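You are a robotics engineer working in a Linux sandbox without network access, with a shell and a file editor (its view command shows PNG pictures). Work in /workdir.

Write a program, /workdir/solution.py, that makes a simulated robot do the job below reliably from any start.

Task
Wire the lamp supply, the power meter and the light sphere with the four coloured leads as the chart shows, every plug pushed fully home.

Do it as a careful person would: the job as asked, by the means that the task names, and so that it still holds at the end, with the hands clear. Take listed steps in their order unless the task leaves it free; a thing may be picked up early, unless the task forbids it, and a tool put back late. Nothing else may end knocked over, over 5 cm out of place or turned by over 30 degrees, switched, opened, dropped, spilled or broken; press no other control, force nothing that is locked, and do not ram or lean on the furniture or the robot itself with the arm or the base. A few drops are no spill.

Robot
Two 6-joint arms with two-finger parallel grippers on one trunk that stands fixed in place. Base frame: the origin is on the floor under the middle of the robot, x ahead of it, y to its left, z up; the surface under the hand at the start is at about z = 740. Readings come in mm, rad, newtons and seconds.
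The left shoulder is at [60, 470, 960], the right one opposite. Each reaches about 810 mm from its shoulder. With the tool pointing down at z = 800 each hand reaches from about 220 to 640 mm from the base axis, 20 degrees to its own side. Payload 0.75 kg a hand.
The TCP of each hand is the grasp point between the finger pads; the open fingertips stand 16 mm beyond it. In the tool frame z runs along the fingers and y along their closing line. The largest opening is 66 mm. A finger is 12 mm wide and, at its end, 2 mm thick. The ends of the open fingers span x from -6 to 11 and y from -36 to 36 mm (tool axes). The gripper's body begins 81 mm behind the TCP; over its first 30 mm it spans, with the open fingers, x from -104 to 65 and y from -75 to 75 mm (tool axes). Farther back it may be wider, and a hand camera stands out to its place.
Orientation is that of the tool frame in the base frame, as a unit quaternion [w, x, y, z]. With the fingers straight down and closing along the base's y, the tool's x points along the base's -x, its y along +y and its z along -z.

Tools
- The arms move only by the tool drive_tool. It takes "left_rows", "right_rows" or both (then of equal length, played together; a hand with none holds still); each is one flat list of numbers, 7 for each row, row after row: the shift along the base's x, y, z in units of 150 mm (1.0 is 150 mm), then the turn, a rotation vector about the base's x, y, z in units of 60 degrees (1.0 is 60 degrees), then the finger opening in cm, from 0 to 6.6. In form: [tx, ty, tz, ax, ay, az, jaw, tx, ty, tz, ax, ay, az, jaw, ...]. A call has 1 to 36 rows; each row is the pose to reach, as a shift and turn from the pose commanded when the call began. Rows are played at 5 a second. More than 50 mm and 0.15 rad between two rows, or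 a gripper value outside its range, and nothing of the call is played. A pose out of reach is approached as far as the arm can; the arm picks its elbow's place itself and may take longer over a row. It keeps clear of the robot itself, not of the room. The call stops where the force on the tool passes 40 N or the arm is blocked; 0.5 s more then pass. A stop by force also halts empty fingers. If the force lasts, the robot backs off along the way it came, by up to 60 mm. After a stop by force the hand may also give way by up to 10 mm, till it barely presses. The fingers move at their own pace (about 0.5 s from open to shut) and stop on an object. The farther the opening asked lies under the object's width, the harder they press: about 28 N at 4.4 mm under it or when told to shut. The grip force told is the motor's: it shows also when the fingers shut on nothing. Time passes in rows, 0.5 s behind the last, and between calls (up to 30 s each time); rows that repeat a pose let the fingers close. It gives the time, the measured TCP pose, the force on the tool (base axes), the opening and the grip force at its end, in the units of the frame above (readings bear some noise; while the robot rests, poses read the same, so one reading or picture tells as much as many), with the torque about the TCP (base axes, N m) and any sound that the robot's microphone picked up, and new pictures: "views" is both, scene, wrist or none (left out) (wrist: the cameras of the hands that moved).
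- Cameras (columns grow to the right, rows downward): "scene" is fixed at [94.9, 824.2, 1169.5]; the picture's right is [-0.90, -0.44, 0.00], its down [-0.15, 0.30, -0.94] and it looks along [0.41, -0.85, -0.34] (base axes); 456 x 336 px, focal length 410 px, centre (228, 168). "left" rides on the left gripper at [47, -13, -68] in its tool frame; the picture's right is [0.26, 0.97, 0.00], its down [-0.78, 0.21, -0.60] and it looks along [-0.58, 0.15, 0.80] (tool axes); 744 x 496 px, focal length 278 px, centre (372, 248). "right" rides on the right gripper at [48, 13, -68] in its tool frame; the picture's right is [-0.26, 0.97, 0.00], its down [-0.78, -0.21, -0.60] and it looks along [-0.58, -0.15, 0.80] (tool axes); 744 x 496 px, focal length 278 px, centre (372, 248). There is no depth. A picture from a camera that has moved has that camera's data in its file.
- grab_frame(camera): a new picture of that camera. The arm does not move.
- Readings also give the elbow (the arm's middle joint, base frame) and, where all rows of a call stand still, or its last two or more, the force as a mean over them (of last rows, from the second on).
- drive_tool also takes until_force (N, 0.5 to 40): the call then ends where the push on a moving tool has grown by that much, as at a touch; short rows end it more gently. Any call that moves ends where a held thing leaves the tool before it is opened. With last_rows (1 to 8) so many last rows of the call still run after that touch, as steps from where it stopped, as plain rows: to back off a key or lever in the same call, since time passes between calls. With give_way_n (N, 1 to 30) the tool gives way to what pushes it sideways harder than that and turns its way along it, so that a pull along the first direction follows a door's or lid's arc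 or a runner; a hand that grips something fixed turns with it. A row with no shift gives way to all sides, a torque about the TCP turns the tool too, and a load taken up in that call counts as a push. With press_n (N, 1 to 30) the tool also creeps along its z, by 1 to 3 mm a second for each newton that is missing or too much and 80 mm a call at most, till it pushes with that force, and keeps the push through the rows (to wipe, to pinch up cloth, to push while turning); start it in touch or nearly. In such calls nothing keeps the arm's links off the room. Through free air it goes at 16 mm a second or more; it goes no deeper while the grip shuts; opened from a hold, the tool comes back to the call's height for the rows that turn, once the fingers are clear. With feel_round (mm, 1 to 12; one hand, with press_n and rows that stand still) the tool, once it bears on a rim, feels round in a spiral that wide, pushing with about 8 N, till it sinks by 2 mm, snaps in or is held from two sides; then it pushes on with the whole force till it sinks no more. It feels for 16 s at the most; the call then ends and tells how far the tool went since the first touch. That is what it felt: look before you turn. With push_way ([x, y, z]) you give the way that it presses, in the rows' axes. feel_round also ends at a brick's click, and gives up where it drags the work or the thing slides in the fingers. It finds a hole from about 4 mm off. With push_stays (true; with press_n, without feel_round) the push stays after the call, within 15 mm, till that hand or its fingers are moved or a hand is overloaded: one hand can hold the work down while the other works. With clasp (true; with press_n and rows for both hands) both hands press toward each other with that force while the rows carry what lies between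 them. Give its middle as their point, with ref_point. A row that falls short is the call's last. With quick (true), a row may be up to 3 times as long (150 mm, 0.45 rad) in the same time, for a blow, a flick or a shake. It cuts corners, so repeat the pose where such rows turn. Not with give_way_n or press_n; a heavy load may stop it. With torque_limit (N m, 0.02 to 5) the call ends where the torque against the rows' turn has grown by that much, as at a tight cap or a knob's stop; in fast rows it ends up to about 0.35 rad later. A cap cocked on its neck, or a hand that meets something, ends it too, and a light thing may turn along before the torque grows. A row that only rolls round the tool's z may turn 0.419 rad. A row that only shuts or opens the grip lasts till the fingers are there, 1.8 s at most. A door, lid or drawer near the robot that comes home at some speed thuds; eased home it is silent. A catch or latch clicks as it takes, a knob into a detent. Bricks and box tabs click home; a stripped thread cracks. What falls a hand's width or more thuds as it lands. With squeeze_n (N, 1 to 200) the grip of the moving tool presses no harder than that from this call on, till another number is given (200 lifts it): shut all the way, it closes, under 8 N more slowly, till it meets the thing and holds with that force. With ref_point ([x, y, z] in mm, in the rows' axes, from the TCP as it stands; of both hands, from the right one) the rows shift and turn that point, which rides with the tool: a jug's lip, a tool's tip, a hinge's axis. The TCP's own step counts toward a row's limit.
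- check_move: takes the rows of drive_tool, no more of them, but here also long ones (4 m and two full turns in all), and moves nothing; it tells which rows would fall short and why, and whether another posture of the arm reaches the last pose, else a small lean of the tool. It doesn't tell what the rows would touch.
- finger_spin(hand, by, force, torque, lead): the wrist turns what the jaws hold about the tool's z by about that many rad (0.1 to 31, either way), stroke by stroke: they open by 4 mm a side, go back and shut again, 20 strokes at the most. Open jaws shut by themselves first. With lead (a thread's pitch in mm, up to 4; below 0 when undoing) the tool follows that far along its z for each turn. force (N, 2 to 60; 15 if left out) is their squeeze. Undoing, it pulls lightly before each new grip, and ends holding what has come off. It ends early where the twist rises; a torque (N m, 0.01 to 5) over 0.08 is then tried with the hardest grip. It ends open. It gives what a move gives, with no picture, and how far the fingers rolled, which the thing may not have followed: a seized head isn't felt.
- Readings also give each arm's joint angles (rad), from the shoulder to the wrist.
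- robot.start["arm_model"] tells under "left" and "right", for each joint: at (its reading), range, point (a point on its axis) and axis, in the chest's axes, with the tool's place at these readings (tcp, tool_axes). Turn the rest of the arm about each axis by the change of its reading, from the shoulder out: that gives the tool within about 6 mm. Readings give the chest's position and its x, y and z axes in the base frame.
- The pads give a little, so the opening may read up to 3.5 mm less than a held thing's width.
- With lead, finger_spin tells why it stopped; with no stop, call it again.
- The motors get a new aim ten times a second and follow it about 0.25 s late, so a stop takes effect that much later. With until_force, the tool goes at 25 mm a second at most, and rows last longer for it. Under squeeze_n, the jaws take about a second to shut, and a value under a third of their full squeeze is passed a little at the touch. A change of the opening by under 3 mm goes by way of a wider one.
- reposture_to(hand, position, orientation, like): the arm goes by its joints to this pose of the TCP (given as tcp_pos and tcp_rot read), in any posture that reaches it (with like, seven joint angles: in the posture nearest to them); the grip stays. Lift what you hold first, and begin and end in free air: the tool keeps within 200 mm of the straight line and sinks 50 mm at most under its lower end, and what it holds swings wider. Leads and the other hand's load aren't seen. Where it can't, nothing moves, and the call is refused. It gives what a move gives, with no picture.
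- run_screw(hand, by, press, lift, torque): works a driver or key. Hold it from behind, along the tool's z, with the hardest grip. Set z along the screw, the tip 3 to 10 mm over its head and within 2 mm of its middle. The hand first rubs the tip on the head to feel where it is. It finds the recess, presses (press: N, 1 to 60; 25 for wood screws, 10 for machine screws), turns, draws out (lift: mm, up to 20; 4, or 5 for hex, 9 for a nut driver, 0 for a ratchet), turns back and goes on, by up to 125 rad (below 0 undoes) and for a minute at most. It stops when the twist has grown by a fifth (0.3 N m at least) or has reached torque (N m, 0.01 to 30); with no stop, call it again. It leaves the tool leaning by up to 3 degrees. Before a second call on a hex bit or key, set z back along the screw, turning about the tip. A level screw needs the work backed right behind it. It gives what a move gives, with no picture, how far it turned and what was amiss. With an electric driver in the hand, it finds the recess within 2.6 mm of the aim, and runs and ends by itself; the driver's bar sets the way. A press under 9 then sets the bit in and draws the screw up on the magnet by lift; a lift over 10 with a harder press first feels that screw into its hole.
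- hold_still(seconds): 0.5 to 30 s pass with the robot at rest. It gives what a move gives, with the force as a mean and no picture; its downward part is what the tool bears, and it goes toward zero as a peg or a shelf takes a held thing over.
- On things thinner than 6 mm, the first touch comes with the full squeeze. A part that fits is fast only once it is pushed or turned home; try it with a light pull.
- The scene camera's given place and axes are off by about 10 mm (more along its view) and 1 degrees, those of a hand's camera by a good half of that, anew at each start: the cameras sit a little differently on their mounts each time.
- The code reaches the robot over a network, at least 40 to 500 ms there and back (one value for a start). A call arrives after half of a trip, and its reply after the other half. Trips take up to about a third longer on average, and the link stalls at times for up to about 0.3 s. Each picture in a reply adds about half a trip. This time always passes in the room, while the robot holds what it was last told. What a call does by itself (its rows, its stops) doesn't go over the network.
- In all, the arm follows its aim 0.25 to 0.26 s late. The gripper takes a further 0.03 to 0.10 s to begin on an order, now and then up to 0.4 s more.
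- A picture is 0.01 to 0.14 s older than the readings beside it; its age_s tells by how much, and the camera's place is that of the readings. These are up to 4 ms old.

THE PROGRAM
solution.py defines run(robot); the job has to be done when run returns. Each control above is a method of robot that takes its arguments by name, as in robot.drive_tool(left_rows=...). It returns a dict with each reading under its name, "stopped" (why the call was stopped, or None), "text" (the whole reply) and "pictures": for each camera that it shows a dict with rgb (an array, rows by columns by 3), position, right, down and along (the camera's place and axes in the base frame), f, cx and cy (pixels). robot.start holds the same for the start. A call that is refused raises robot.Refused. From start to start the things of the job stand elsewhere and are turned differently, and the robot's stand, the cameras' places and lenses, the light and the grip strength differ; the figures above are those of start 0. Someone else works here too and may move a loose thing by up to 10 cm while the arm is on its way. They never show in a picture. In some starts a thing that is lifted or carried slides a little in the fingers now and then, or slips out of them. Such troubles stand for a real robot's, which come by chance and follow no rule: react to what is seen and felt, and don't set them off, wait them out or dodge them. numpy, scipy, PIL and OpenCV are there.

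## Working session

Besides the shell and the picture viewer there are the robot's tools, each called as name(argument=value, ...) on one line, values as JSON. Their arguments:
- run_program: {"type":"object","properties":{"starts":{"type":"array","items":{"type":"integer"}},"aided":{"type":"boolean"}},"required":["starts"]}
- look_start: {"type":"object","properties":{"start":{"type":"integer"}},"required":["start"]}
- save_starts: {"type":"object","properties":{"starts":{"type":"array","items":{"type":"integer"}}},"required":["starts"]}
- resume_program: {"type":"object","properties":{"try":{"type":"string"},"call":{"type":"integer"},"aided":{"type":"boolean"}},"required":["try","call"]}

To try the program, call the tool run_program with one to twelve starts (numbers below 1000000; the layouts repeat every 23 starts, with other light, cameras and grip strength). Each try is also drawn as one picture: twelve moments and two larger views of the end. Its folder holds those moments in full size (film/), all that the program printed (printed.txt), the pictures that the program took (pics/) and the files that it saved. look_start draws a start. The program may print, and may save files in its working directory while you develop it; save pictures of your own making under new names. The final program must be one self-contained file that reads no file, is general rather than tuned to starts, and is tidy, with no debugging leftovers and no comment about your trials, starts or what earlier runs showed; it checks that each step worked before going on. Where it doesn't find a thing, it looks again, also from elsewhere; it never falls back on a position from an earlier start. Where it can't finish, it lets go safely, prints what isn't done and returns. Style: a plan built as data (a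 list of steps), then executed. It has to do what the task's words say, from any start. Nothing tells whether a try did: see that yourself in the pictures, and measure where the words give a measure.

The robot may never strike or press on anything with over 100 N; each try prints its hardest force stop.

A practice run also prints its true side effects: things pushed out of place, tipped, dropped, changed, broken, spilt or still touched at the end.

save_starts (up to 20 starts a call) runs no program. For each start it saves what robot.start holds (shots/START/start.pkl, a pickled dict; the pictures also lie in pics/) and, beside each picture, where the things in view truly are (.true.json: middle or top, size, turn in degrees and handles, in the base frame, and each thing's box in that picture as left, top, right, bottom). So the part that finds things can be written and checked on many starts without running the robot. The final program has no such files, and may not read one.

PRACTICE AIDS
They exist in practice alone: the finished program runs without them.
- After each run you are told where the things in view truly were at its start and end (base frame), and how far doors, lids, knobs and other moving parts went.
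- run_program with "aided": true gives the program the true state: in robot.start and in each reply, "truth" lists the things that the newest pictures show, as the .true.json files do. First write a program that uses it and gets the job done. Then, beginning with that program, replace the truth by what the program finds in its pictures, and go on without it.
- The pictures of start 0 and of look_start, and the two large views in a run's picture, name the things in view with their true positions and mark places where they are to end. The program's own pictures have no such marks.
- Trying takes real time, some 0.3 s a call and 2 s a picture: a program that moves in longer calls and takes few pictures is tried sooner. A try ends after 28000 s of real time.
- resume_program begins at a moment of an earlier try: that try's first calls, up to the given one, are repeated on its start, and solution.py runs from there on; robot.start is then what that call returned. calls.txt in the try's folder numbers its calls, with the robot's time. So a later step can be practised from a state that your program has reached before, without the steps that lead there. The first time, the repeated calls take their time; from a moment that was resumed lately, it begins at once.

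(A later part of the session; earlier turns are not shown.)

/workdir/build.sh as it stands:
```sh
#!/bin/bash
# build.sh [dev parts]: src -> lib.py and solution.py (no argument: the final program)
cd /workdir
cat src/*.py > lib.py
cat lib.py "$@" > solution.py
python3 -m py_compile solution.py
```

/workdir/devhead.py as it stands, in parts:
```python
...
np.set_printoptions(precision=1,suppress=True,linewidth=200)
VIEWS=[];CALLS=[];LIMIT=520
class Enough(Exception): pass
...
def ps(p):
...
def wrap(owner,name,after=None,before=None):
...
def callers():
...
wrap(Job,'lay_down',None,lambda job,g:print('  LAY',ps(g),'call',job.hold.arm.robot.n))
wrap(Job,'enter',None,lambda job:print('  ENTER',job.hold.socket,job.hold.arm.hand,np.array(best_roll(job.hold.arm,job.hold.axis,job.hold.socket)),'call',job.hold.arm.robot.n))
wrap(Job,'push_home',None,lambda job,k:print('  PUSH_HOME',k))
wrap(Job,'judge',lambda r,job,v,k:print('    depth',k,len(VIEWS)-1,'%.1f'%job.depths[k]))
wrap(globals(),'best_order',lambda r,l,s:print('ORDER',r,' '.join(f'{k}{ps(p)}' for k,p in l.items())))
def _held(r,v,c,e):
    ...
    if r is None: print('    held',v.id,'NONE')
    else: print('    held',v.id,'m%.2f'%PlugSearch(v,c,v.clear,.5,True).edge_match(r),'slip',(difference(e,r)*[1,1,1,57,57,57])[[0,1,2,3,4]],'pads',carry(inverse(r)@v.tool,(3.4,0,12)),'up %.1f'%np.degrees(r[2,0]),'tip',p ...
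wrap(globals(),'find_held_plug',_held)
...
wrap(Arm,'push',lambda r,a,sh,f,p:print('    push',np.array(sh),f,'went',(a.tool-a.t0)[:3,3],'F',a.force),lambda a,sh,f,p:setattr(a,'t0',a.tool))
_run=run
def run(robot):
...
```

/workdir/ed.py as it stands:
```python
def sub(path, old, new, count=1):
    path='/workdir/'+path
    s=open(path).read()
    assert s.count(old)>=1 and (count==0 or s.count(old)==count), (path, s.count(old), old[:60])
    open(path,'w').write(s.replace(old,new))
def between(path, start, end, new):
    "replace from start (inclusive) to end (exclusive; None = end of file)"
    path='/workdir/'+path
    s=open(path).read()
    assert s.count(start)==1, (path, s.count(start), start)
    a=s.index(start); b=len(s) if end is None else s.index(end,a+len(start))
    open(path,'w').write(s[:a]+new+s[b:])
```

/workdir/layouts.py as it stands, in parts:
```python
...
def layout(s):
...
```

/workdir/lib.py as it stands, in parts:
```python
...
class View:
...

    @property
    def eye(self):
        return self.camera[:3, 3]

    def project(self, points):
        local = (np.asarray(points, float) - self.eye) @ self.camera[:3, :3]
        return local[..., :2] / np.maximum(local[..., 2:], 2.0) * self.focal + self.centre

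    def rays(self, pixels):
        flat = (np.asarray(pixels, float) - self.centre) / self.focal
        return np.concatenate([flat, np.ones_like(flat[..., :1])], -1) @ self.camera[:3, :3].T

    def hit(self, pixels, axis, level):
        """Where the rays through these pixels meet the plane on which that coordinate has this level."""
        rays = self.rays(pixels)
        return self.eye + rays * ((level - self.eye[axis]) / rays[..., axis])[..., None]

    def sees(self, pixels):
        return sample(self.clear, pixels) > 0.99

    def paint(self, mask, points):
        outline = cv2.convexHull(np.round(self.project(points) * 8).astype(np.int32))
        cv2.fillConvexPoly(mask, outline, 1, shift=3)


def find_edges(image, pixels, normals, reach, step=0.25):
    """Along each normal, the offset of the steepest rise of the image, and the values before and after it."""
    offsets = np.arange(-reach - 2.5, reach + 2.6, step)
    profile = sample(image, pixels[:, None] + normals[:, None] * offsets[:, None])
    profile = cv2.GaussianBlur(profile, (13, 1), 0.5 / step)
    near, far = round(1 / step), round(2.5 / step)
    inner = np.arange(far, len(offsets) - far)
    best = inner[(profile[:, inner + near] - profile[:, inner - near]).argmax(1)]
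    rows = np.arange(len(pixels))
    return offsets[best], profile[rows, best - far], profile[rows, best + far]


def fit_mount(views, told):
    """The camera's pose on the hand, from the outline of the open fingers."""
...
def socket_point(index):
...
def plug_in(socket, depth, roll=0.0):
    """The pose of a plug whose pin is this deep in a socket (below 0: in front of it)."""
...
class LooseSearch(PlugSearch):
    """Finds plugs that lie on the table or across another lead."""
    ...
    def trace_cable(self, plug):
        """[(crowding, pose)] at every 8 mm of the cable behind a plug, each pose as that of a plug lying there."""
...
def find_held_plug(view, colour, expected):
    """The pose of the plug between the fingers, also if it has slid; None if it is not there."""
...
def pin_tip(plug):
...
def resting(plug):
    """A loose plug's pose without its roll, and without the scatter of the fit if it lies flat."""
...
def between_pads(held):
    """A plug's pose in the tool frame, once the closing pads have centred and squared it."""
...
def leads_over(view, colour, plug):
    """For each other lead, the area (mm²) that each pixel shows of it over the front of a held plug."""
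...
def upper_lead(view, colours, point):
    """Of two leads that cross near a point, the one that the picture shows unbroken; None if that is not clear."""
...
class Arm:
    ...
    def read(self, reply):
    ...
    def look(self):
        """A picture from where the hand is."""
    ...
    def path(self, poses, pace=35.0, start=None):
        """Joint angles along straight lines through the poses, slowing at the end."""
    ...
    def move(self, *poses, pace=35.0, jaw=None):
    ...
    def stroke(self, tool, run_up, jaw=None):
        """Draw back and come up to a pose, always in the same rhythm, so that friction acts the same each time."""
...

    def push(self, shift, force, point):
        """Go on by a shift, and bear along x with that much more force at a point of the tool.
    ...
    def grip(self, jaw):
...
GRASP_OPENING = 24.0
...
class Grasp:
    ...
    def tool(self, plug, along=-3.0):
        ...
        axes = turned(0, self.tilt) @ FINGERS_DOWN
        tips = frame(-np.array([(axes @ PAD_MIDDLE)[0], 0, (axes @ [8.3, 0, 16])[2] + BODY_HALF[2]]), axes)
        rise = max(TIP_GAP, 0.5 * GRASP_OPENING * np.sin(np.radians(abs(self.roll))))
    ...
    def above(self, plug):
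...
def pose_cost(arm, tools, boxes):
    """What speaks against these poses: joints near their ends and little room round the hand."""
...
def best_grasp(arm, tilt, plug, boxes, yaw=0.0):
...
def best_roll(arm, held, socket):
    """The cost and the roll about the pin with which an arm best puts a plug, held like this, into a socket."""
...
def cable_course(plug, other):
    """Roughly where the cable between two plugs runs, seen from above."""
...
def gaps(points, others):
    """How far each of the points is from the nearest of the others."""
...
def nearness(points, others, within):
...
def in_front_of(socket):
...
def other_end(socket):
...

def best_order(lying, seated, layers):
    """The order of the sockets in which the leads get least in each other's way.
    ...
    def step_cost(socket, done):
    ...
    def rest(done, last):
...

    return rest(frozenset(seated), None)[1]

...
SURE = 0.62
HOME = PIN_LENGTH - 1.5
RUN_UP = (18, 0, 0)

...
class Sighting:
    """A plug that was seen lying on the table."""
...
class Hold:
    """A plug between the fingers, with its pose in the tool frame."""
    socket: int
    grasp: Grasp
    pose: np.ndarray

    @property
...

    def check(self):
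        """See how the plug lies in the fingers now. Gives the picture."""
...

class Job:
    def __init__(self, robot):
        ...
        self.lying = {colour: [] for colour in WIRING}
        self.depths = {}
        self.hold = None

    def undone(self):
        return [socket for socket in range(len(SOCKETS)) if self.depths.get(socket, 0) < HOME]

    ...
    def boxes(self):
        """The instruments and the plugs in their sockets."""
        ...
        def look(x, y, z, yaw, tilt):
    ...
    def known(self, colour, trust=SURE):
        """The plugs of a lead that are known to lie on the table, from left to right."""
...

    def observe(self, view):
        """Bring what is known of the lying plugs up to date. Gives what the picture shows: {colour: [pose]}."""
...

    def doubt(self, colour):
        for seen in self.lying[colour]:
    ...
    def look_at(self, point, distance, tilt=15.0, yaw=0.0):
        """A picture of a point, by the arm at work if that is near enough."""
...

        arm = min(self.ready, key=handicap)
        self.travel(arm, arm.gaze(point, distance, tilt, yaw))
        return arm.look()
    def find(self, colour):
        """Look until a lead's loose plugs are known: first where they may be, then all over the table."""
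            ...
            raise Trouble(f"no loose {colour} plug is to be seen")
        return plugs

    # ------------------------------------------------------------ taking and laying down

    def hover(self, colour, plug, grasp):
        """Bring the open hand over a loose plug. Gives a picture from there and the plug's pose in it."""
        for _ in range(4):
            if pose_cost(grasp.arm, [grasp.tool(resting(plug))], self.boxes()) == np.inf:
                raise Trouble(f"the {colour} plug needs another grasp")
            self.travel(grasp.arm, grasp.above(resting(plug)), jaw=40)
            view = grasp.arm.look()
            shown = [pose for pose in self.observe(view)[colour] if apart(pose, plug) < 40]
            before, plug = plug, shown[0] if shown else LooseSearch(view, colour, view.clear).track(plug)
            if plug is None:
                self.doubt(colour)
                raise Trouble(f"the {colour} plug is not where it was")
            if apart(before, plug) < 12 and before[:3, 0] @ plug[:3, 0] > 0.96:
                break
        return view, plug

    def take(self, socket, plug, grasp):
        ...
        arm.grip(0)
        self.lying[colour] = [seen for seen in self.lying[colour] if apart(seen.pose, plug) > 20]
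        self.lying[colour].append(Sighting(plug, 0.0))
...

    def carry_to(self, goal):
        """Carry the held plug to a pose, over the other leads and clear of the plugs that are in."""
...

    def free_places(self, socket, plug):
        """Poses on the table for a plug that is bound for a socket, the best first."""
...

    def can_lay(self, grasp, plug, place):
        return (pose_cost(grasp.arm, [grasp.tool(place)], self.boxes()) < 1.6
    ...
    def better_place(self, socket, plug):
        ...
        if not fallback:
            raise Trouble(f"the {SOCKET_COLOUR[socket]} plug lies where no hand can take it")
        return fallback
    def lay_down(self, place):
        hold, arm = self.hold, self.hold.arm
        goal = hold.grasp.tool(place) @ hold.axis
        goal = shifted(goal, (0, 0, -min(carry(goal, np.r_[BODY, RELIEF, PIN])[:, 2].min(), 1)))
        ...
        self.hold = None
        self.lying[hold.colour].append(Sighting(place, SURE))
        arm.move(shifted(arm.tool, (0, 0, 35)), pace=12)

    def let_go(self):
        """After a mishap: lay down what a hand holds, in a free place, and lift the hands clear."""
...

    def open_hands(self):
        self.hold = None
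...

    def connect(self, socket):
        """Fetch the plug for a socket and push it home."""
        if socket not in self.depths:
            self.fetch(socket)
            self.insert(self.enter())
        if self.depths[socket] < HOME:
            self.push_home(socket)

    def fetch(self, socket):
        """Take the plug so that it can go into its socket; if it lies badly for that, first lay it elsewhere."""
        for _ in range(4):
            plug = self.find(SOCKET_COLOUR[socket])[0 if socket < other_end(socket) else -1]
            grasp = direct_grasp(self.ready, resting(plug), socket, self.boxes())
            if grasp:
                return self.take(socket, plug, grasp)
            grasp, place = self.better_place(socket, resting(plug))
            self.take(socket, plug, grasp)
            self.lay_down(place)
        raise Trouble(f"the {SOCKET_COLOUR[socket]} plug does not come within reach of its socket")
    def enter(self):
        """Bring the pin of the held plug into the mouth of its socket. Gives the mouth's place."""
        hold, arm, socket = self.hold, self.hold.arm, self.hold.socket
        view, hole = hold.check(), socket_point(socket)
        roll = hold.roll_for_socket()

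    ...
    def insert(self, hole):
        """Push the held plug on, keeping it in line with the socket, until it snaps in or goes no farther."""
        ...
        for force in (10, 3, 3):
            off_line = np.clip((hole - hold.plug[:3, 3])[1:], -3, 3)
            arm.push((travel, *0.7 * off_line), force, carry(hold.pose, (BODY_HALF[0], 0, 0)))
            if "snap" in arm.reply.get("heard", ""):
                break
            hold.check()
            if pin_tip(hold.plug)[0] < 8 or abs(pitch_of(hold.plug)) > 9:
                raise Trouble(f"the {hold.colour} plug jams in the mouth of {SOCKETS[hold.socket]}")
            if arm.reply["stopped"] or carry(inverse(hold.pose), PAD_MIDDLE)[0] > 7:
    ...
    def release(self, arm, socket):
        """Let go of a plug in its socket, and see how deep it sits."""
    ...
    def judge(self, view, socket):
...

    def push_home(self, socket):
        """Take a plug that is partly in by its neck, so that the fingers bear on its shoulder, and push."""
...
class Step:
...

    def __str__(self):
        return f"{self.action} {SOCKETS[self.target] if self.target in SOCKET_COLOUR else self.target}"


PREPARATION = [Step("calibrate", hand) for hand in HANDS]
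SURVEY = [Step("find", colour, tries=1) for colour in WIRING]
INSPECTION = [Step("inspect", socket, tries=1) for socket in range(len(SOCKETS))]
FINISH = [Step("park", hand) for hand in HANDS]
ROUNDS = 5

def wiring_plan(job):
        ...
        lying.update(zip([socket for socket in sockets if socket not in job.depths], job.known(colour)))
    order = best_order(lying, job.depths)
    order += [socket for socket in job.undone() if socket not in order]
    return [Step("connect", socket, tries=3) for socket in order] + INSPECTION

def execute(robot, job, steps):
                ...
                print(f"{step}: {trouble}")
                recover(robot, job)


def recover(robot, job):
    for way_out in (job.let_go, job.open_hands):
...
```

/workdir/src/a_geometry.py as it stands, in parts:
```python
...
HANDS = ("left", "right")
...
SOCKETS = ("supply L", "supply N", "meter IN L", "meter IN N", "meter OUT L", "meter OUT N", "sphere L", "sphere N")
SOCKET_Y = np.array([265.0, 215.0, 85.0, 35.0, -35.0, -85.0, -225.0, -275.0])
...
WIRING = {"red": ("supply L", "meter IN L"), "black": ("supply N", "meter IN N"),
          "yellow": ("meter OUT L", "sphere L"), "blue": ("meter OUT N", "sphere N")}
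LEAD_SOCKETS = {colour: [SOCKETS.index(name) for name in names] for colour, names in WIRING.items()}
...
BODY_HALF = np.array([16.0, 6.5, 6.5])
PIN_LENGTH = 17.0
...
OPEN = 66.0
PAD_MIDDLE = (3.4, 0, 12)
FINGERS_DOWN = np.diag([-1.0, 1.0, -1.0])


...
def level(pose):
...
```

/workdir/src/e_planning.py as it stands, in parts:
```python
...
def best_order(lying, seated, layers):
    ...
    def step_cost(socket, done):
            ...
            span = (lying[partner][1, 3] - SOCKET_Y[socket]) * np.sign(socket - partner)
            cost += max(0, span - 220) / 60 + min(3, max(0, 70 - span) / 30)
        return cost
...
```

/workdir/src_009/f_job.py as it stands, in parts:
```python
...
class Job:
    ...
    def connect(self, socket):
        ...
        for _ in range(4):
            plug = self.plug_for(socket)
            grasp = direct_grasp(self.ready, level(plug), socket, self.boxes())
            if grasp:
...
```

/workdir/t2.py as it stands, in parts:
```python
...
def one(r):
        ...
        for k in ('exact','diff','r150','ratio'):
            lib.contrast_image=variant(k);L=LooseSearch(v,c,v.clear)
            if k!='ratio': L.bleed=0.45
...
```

```bash
cd /workdir && cat > /tmp/e2.py <<'E'
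import sys; sys.path.insert(0,'/workdir')
from ed import *
J='src/f_job.py'
sub('src/d_arm.py','''    def push(self, shift''','''    def approach(self, tool, run_up, jaw):
        """Come to a pose in strokes. The first ends short of it, and each makes up for the miss of the last."""
        correction = np.zeros(3)
        for short in (0.5, 0, 0, 0):
            goal = shifted(tool, -short * np.array(run_up))
            self.stroke(shifted(goal, correction), run_up, jaw)
            miss = (goal - self.tool)[:3, 3]
            if not short and np.linalg.norm(miss) < 1.5:
                break
            correction += np.clip(miss, -6, 6)

    def push(self, shift''')
sub(J,'HOME = PIN_LENGTH - 1.5\n','HOME = PIN_LENGTH - 1.2\nPATIENCE = 3\n')
between(J,'''    @property
    def axis(self):''','''class Job:''','''    @property
    def plug(self):
        return self.arm.tool @ self.pose

    def tool_for(self, plug):
        return plug @ inverse(self.pose)

    def check(self):
        """See how the plug lies in the fingers now. Gives the picture."""
        view = self.arm.look()
        flat_sides = 10 < self.arm.opening < 13.5
        plug = find_held_plug(view, self.colour, view.tool @ self.pose) if flat_sides else None
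        if plug is None:
            raise Trouble(f"the {self.colour} plug is not properly in the fingers")
        seen = inverse(view.tool) @ plug
        slid = np.linalg.norm(pin_tip(seen) - pin_tip(self.pose)) > 1
        self.pose = seen if slid else blend(self.pose, seen, 0.5)
        return view

    def check_alone(self):
        """See that no other lead has come up with the plug: it would stay in place in the picture as the hand rises."""
        riding = leads_over(self.arm.look(), self.colour, self.plug)
        if riding.sum() > 12:
            self.arm.move(shifted(self.arm.tool, (0, 0, 28)), pace=14)
            riding = np.minimum(riding, leads_over(self.arm.look(), self.colour, self.plug))
        if riding.sum() > 12:
            raise Snag(f"another lead hangs over the {self.colour} plug")

    def roll_for_socket(self):
        """The roll about the pin with which the plug goes in; Trouble if it is not held well enough for that."""
        cost, roll = best_roll(self.arm, self.pose, self.socket)
        pads = carry(inverse(self.pose), PAD_MIDDLE)
        if cost == np.inf or not -14 < pads[0] < 6.5 or abs(pads[1]) > 1.5 or pads[2] > 5:
            raise Trouble(f"the {self.colour} plug sits badly in the fingers")
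        return roll


''')
sub(J,'''        self.depths = {}
        self.hold = None
''','''        self.depths = {}
        self.layers = np.zeros(len(SOCKETS))
        self.mishaps = np.zeros(len(SOCKETS))
        self.hold = None
''')
sub(J,'''    def observe(self, view):''','''    def ends(self, colour):
        """The poses of a lead's plugs, in their sockets or on the table."""
        return [plug_in(k, PIN_LENGTH) for k in LEAD_SOCKETS[colour] if k in self.depths] + self.known(colour, 0.5)

    def observe(self, view):''')
sub(J,'''    def doubt(self, colour):''','''    def note(self, colour, plug, trust):
        others = [seen for seen in self.lying[colour] if apart(seen.pose, plug) > 20]
        self.lying[colour] = others + [Sighting(plug, trust)]

    def doubt(self, colour):''')
sub(J,'''        return plugs

    # ------------------------------------------------------------ taking''','''        return plugs

    def plug_for(self, socket):
        return self.find(SOCKET_COLOUR[socket])[0 if socket < other_end(socket) else -1]

    def compare(self, colours):
        """If two leads cross, see which of them lies on top."""
        courses = [cable_course(*ends) for ends in map(self.ends, colours) if len(ends) == 2]
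        if len(courses) == 2 and gaps(*courses).min() < 20:
            point = np.r_[courses[0][gaps(*courses).argmin()], 0]
            verdicts = (upper_lead(self.look_at(point, distance, -10), colours, point) for distance in (200, 160))
            upper = next(filter(None, verdicts), None)
            for colour in colours if upper else ():
                self.layers[LEAD_SOCKETS[colour]] += 1 if colour == upper else -1

    # ------------------------------------------------------------ taking''')
sub(J,'''                raise Trouble(f"the {colour} plug is not where it was")
''','''                raise Trouble(f"the {colour} plug is not where it was")
            self.note(colour, before, 0.0)
            self.note(colour, plug, 1.0)
''')
between(J,'''        self.lying[colour] = [seen for seen in self.lying[colour] if apart(seen.pose, plug) > 20]''','''    def carry_to''','''        self.note(colour, plug, 0.0)
        self.hold = Hold(socket, grasp, between_pads(inverse(arm.tool) @ plug), resting(plug))
        if arm.opening < 3 or arm.reply["stopped"]:
            raise Trouble(f"the fingers did not close on the {colour} plug")
        arm.move(shifted(arm.tool, (0, 0, 10)), shifted(grasp.above(resting(plug)), (0, 0, 8)), pace=14)
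        self.hold.check_alone()
        self.layers[socket] = self.layers.max() + 1

''')
sub(J,'''    """A plug between the fingers, with its pose in the tool frame."""
    socket: int
    grasp: Grasp
    pose: np.ndarray
''','''    """A plug between the fingers, with its pose in the tool frame and the place on the table that it came from."""
    socket: int
    grasp: Grasp
    pose: np.ndarray
    origin: np.ndarray
''')
between(J,'    def free_places','    def can_lay','''    def place_costs(self, socket, plug, places):
        """What speaks against each of these poses on the table, for a plug that is bound for a socket."""
        colour = SOCKET_COLOUR[socket]
        taken = [cable_course(*ends) for ends in map(self.ends, WIRING.keys() - {colour}) if len(ends) == 2]
        taken += [in_front_of(k) for k in self.depths]
        partners = [end for end in self.ends(colour) if apart(end, plug) > 20]

        def cost(place):
            spans = [(partner[1, 3] - place[1, 3]) * np.sign(socket - other_end(socket)) for partner in partners]
            return (sum(4 * nearness(place[:2, 3], points, 45) for points in taken) + abs(heading(place)) / 40
                    + sum(max(0, span - 230, 70 - span) / 25 for span in spans)
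                    + abs(place[1, 3] - SOCKET_Y[socket]) / 150 + abs(place[0, 3] + 90) / 150)

        return np.array([cost(place) for place in places])

    def free_places(self, socket, plug):
        """Poses on the table for a plug that is bound for a socket, the best first."""
        places = np.array([frame((x, SOCKET_Y[socket] + y, BODY_HALF[2]), turned(yaw)) for x in (-70, -105, -140, -175)
                           for y in range(-300, 301, 25) for yaw in (0, -30, 30, -70, 70)])
        return places[self.place_costs(socket, plug, places).argsort()[:300]]

''')
sub(J,'''            raise Trouble(f"the {SOCKET_COLOUR[socket]} plug lies where no hand can take it")''','''            raise Snag(f"the {SOCKET_COLOUR[socket]} plug lies where no hand can take it")''')
sub(J,'hold.grasp.tool(place) @ hold.axis','hold.grasp.tool(place) @ hold.pose')
sub(J,'''        self.lying[hold.colour].append(Sighting(place, SURE))
''','''        self.note(hold.colour, place, SURE)
''')
between(J,'    def let_go(self):','    def open_hands','''    def draw_out(self, socket):
        """Take the cable some way behind a plug, and drag the plug clear of whatever lies over or beside it."""
        colour, plug, options = SOCKET_COLOUR[socket], self.plug_for(socket), []
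        view = self.look_at(carry(level(plug), (-60, 0, 0)), 200, 0)
        for crowding, spot in LooseSearch(view, colour, view.clear).trace_cable(plug):
            grasp = min((best_grasp(arm, 15, spot, self.boxes(), yaw) for arm in self.ready for yaw in (0, 180)),
                        key=lambda option: option.cost)
            stops = [spot @ frame(axes=turned(yaw)) @ frame((-90, 0, 12)) for yaw in range(-75, 76, 25)]
            places = [stop @ frame((apart(spot, plug), 0, -10)) for stop in stops]
            for stop, place, cost in zip(stops, places, self.place_costs(socket, plug, places)):
                cost += 8 * crowding + grasp.cost + pose_cost(grasp.arm, [grasp.tool(stop)], self.boxes())
                options.append((cost + apart(spot, plug) / 100, grasp, spot, stop, place))
        cost, grasp, spot, stop, place = min(options, key=lambda option: option[0])
        if cost == np.inf:
            raise Trouble(f"the {colour} cable lies where no hand can take it")
        arm = grasp.arm
        self.travel(arm, grasp.above(spot), jaw=GRASP_OPENING)
        arm.approach(grasp.tool(spot), (0, 0, -20), jaw=18)
        arm.grip(9)
        arm.move(shifted(arm.tool, (0, 0, -1 - carry(arm.tool, FINGERTIP)[2])), pace=6)
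        arm.grip(0)
        self.doubt(colour)
        if arm.opening < 1.5:
            raise Snag(f"the fingers did not close on the {colour} cable")
        arm.move(shifted(arm.tool, (0, 0, 12)), grasp.tool(stop), pace=12)
        self.note(colour, plug, 0.0)
        self.note(colour, place, SURE)
        self.open_hands()

    def let_go(self, caught):
        """After a mishap: lay down what a hand holds, in a free place or, if it is caught, back where it was."""
        hold = self.hold
        in_socket = hold and pin_tip(hold.plug)[0] > -5 and apart(hold.plug, plug_in(hold.socket, 5)) < 20
        if hold and hold.arm.opening > 3:
            if in_socket:
                hold.arm.move(shifted(hold.arm.tool, (-35, 0, 0)), pace=6)
            places = (place for place in self.free_places(hold.socket, hold.plug)
                      if self.can_lay(hold.grasp, level(hold.plug), place))
            self.lay_down(hold.origin if caught else next(places, hold.origin))
        elif hold:
            self.note(hold.colour, shifted(hold.plug, (0, 0, BODY_HALF[2] - hold.plug[2, 3])), 0.1)
            if in_socket:
                self.depths[hold.socket] = 0.0
        self.open_hands()

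''')
between(J,'    def connect(self, socket):','    def fetch','''    def connect(self, socket):
        """Fetch the plug for a socket and push it home. One that keeps giving trouble is first drawn into the open."""
        try:
            if socket in self.depths:
                self.inspect(socket)
            else:
                if self.mishaps[socket] >= PATIENCE:
                    self.mishaps[socket] = 0
                    self.draw_out(socket)
                self.fetch(socket)
                self.insert(self.enter())
            if self.depths[socket] < HOME:
                self.push_home(socket)
        except Trouble as trouble:
            self.mishaps[socket] += PATIENCE if isinstance(trouble, Snag) else 1
            raise

''')
sub(J,'''            plug = self.find(SOCKET_COLOUR[socket])[0 if socket < other_end(socket) else -1]
''','''            plug = self.plug_for(socket)
''')
sub(J,'''            if "snap" in arm.reply.get("heard", ""):
                break
            hold.check()
''','''            if "snap" in arm.reply.get("heard", ""):
                arm.push((1, *0.7 * np.clip((hole - hold.plug[:3, 3])[1:], -3, 3)), 2, shoulder)
                break
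            hold.check()
''')
sub(J,'''            arm.push((travel, *0.7 * off_line), force, carry(hold.pose, (BODY_HALF[0], 0, 0)))
''','''            shoulder = carry(hold.pose, (BODY_HALF[0], 0, 0))
            arm.push((travel, *0.7 * off_line), force, shoulder)
''')
between(J,'    def push_home',None,'''    def take_seated(self, socket, along):
        """Close the fingers on a plug in its socket, this far from the middle of its body."""
        below = frame((-90, SOCKET_Y[socket], BODY_HALF[2]))
        holds = [Hold(socket, grasp, inverse(grasp.tool(np.eye(4), along)), below)
                 for grasp in itertools.starmap(Grasp, itertools.product(self.ready, (23, 30, 37)))]
        hold = min(holds, key=lambda hold: best_roll(hold.arm, hold.pose, socket)[0] + 0.5 * hold.arm.parked)
        tool = hold.tool_for(plug_in(socket, self.depths[socket], best_roll(hold.arm, hold.pose, socket)[1]))
        self.travel(hold.arm, tool @ frame((0, 0, -35)), jaw=32)
        hold.arm.approach(tool, 20 * tool[:3, 2], GRASP_OPENING)
        hold.arm.grip(0)
        return hold

    def push_home(self, socket):
        """Take a plug that is partly in by its neck, so that the fingers bear on the back of its body, and push.

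        If that does not bring it home, something is in between: it is taken again, to be pulled out.
        """
        hold = self.take_seated(socket, RELIEF_END)
        arm, line = hold.arm, hold.plug[:3, 3]
        for travel, force in ((PIN_LENGTH + 3 - self.depths[socket], 3), (1, 8), (1, 5), (0, 4)):
            if arm.opening > 2 and not arm.reply["stopped"]:
                hold.push(line, travel, force)
        self.release(arm, socket)
        if self.depths[socket] < HOME:
            self.hold = self.take_seated(socket, -3)
            del self.depths[socket]
            raise Trouble(f"the plug in {SOCKETS[socket]} does not go fully home")

    def inspect(self, socket):
        self.judge(self.look_at(socket_point(socket) - [20, 0, 0], 150, 22), socket)


''')
sub(J,'''    def check(self):''','''    def push(self, line, travel, force):
        """Push the plug on along x, and steer it toward the line through a point."""
        off_line = np.clip((line - self.plug[:3, 3])[1:], -3, 3)
        self.arm.push((travel, *0.7 * off_line), force, carry(self.pose, (BODY_HALF[0], 0, 0)))

    def check(self):''')
between(J,'''            off_line = np.clip((hole - hold.plug[:3, 3])[1:], -3, 3)''','''            hold.check()
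            if pin_tip(hold.plug)[0] < 8''','''            hold.push(hole, travel, force)
            if "snap" in arm.reply.get("heard", ""):
                hold.push(hole, 1, 2)
                break
''')
sub('src/a_geometry.py','PAD_MIDDLE = (3.4, 0, 12)\n','PAD_MIDDLE = (3.4, 0, 12)\nFINGERTIP = (8.3, 0, 16)\n')
sub('src/e_planning.py','(axes @ [8.3, 0, 16])','(axes @ FINGERTIP)')
M='src/g_main.py'
sub(M,'''    def __str__(self):
        return f"{self.action} {SOCKETS[self.target] if self.target in SOCKET_COLOUR else self.target}"
''','''    def __str__(self):
        names = SOCKETS[self.target] if self.target in SOCKET_COLOUR else self.target
        return f"{self.action} {' and '.join(np.atleast_1d(names))}"
''')
between(M,'PREPARATION =','INSPECTION =','''SURVEY = [Step("find", colour, tries=1) for colour in WIRING]
PREPARATION = [*(Step("calibrate", hand) for hand in HANDS), *SURVEY,
               *(Step("compare", colours, tries=1) for colours in itertools.combinations(WIRING, 2))]
''')
sub(M,'best_order(lying, job.depths)','best_order(lying, job.depths, job.layers)')
sub(M,'tries=3)','tries=5)')
sub(M,'                recover(robot, job)\n','                recover(robot, job, isinstance(trouble, Snag))\n')
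between(M,'def recover(robot, job):','        try:','''def recover(robot, job, caught):
    for way_out in (lambda: job.let_go(caught), lambda: job.let_go(True), job.open_hands):
''')
sub(J,'''        arm = min(self.ready, key=handicap)
''','''        if not self.ready:
            raise Trouble("neither hand has found the instruments")
        arm = min(self.ready, key=handicap)
''')
D='devhead.py'
sub(D,'job.hold.axis','job.hold.pose')
sub(D,'lambda r,l,s:print(\'ORDER\',r,','lambda r,l,s,y:print(\'ORDER\',r,y,')
sub(D,'v.clear,.5,True)','v.clear)')
sub(D,'LIMIT=520','LIMIT=800')
sub(D,'_run=run','''wrap(Job,'draw_out',lambda r,job,k:print('  DRAWN',ps(job.lying[SOCKET_COLOUR[k]][-1].pose)),lambda job,k:print('  DRAW_OUT',k))
wrap(globals(),'leads_over',lambda r,v,c,p:r.sum()>5 and print('    over',v.id,r.sum((1,2))))
wrap(globals(),'upper_lead',lambda r,v,c,p:print('    upper',v.id,c,p,r))
wrap(Arm,'grip',lambda r,a,j:j==0 and 'take' not in callers() and print('    grip',a.opening,'tips',carry(a.tool,FINGERTIP),a.force))
_run=run''')
E
python3 /tmp/e2.py && ./build.sh devhead.py && python3 undefined.py; cat > t7.py <<'E'
from layouts import *
import time,lib
O={0: [505.5, 0.0], 1: [555.5, 50.0], 2: [455.5, 50.0], 4: [505.5, -50.0], 6: [505.5, -100.0], 7: [505.5, 50.0], 8: [555.5, 50.0], 9: [505.5, 50.0], 11: [505.5, -100.0], 16: [455.5, 0.0], 19: [555.5, -50.0]}
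src=open('lib.py').read().replace('''return rest(frozenset(seated), None)[1]''','''o=rest(frozenset(seated), None)[1]; return [(k,step_cost(k,frozenset(o[:i]))) for i,k in enumerate(o)]''')
G={};exec(src,G)
N=['R1','K1','R2','K2','Y1','B1','Y2','B2']
for s,o in O.items():
    L=layout(s);lying={}
    for c in WIRING:
        P=sorted([frame(np.array(t['centre'])-[*o,740],turned(t['yaw']+90))@frame((-3.5,0,0)) for t in L if t['name']==c+' plug'],key=lambda p:-p[1,3])
        lying.update(zip(LEAD_SOCKETS[c],P))
    for top in (1,-1):
        lay=np.zeros(8);lay[LEAD_SOCKETS['red']]=top;lay[LEAD_SOCKETS['blue']]=-top
        t0=time.time();r=G['best_order'](lying,{},lay);print(s,'red top ' if top>0 else 'blue top',' '.join(f'{N[k]}:{c:.1f}' for k,c in r),'sum %.1f'%sum(c for k,c in r),'%.1fs'%(time.time()-t0))
E
python3 t7.py
```

```text
undefined set()
unused {'__str__', 'run'}
0 red top  B1:0.5 Y2:0.0 B2:0.6 Y1:1.2 R2:0.2 K2:1.8 K1:0.9 R1:1.0 sum 6.1 0.3s
0 blue top B1:0.0 Y2:0.0 B2:0.3 Y1:1.2 R2:0.2 K2:1.8 K1:0.4 R1:1.0 sum 4.9 0.3s
1 red top  R1:1.7 K2:1.3 R2:0.9 K1:0.5 Y2:0.0 B1:0.5 Y1:2.4 B2:1.0 sum 8.3 0.4s
1 blue top B1:0.1 Y2:0.0 B2:0.5 R1:1.7 K2:1.2 R2:0.9 Y1:3.1 K1:0.5 sum 7.9 0.4s
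2 red top  R2:3.0 K1:0.0 R1:0.0 K2:0.5 B1:0.1 Y1:1.7 Y2:0.3 B2:2.0 sum 7.6 0.3s
2 blue top K1:0.0 R1:2.2 K2:0.0 B1:0.2 R2:1.0 Y1:1.7 Y2:0.8 B2:2.0 sum 7.9 0.3s
4 red top  K1:0.0 R1:0.4 R2:0.0 K2:4.6 B1:0.1 Y1:1.2 Y2:0.4 B2:1.0 sum 7.7 0.5s
4 blue top B1:0.1 Y1:1.2 B2:0.5 Y2:1.3 R2:0.0 K2:4.0 K1:0.0 R1:0.9 sum 8.1 0.3s
6 red top  K2:0.0 R2:3.0 K1:0.0 R1:2.5 B1:0.0 Y1:1.8 Y2:0.5 B2:0.6 sum 8.4 0.3s
6 blue top B1:0.0 K1:0.0 R1:2.4 K2:0.3 R2:1.0 Y1:1.8 B2:0.0 Y2:0.6 sum 6.2 0.3s
7 red top  R2:0.4 K1:0.0 R1:0.0 Y1:2.1 Y2:0.0 B2:4.6 B1:1.3 K2:0.1 sum 8.5 0.3s
7 blue top Y1:2.1 Y2:0.0 B2:4.6 B1:1.8 K1:0.0 R1:1.0 R2:0.0 K2:0.1 sum 9.6 0.3s
8 red top  K2:2.2 R2:3.0 K1:0.0 R1:3.4 B2:2.2 Y1:3.5 Y2:0.8 B1:0.3 sum 15.4 0.3s
8 blue top B2:2.2 B1:0.7 K2:2.2 K1:0.0 R1:6.1 R2:1.0 Y1:3.7 Y2:1.3 sum 17.1 0.3s
9 red top  R2:0.3 B2:2.2 Y1:4.7 B1:0.3 Y2:1.3 K2:1.9 R1:0.0 K1:1.0 sum 11.8 0.3s
9 blue top B2:2.2 B1:0.1 Y1:5.9 Y2:1.3 R2:0.3 K2:1.9 K1:0.5 R1:0.5 sum 12.8 0.3s
11 red top  R1:1.9 R2:0.6 K1:1.3 K2:1.5 B1:0.4 Y1:1.9 Y2:0.4 B2:1.0 sum 9.0 0.3s
11 blue top K1:1.1 R1:1.9 K2:1.0 B1:0.4 R2:0.8 Y1:1.9 B2:0.5 Y2:1.3 sum 8.9 0.3s
16 red top  R2:0.6 K2:2.2 R1:3.0 K1:1.0 B1:0.5 Y1:1.3 Y2:0.0 B2:2.6 sum 11.2 0.3s
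16 blue top B1:0.5 Y1:1.3 B2:1.1 Y2:1.3 R2:0.1 K2:2.2 K1:0.2 R1:4.1 sum 11.0 0.3s
19 red top  R1:2.1 R2:0.0 K2:2.4 Y1:1.2 Y2:0.0 B2:3.8 B1:0.2 K1:1.0 sum 10.7 0.4s
19 blue top B2:2.3 B1:0.4 R1:2.1 K2:1.9 K1:0.5 R2:1.0 Y1:4.3 Y2:0.5 sum 13.0 0.4s
```

```bash
cd /workdir && timeout 560 python3 t_plug.py | cut -c1-200
```

```text
red False 179 [ 0.6  0.1  0.6  0.1 -0.1  0.3  8.2] [1.  0.8 0.6 5.5 0.9 1.4 2.2] [3.2 5. ]
red True 21 [ 0.8 -0.1  0.5 -0.6  0.3  0.1  7.8] [0.7 0.6 0.6 3.2 0.9 0.4 2.1] [4.9 5. ]
   false [0.29, 0.36, 0.36, 0.37, 0.42, 0.44, 0.73] miss 0
black False 174 [-0.1 -0.2  0.9  0.2 -0.1  0.7  7.8] [1.5 1.1 0.5 5.1 1.3 2.3 1.9] [3.  4.3]
black True 22 [ 0.2 -0.   0.6  3.1 -0.2  0.5  6.8] [1.  0.5 0.9 2.3 1.8 0.5 2. ] [4.4 4.4]
   false [0.42, 0.42, 0.43, 0.43, 0.48, 0.5] miss 1
yellow False 113 [ 0.9 -0.2  0.7  2.3 -0.2  0.3  8.4] [0.9 1.  0.4 3.3 0.7 1.5 2.2] [4.1 4.9]
yellow True 18 [0.9 0.4 1.  0.5 0.  0.  7.8] [0.7 0.7 0.5 1.4 0.6 0.3 2.1] [5.2 5.2]
   false [0.27, 0.28, 0.29, 0.36, 0.37, 0.43] miss 1
blue False 177 [ 0.8 -0.   0.5  0.2 -0.  -0.2  8.2] [0.8 0.9 0.4 3.4 0.8 1.4 2.1] [4.1 5. ]
blue True 20 [ 1.1  0.1  0.4 -0.5  0.2 -0.2  8.2] [0.6 0.6 0.5 2.  0.6 0.4 2. ] [5.1 5.2]
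   false [0.27, 0.32, 0.38, 0.41, 0.41, 0.41, 0.5, 0.61] miss 0
62.550840616226196
```

```bash
cd /workdir && python3 - <<'E'
from ed import *
sub('src/e_planning.py','min(3, max(0, 70 - span) / 30)','min(6, max(0, 70 - span) / 20)')
E
./build.sh devhead.py
```

```text
(no output)
```

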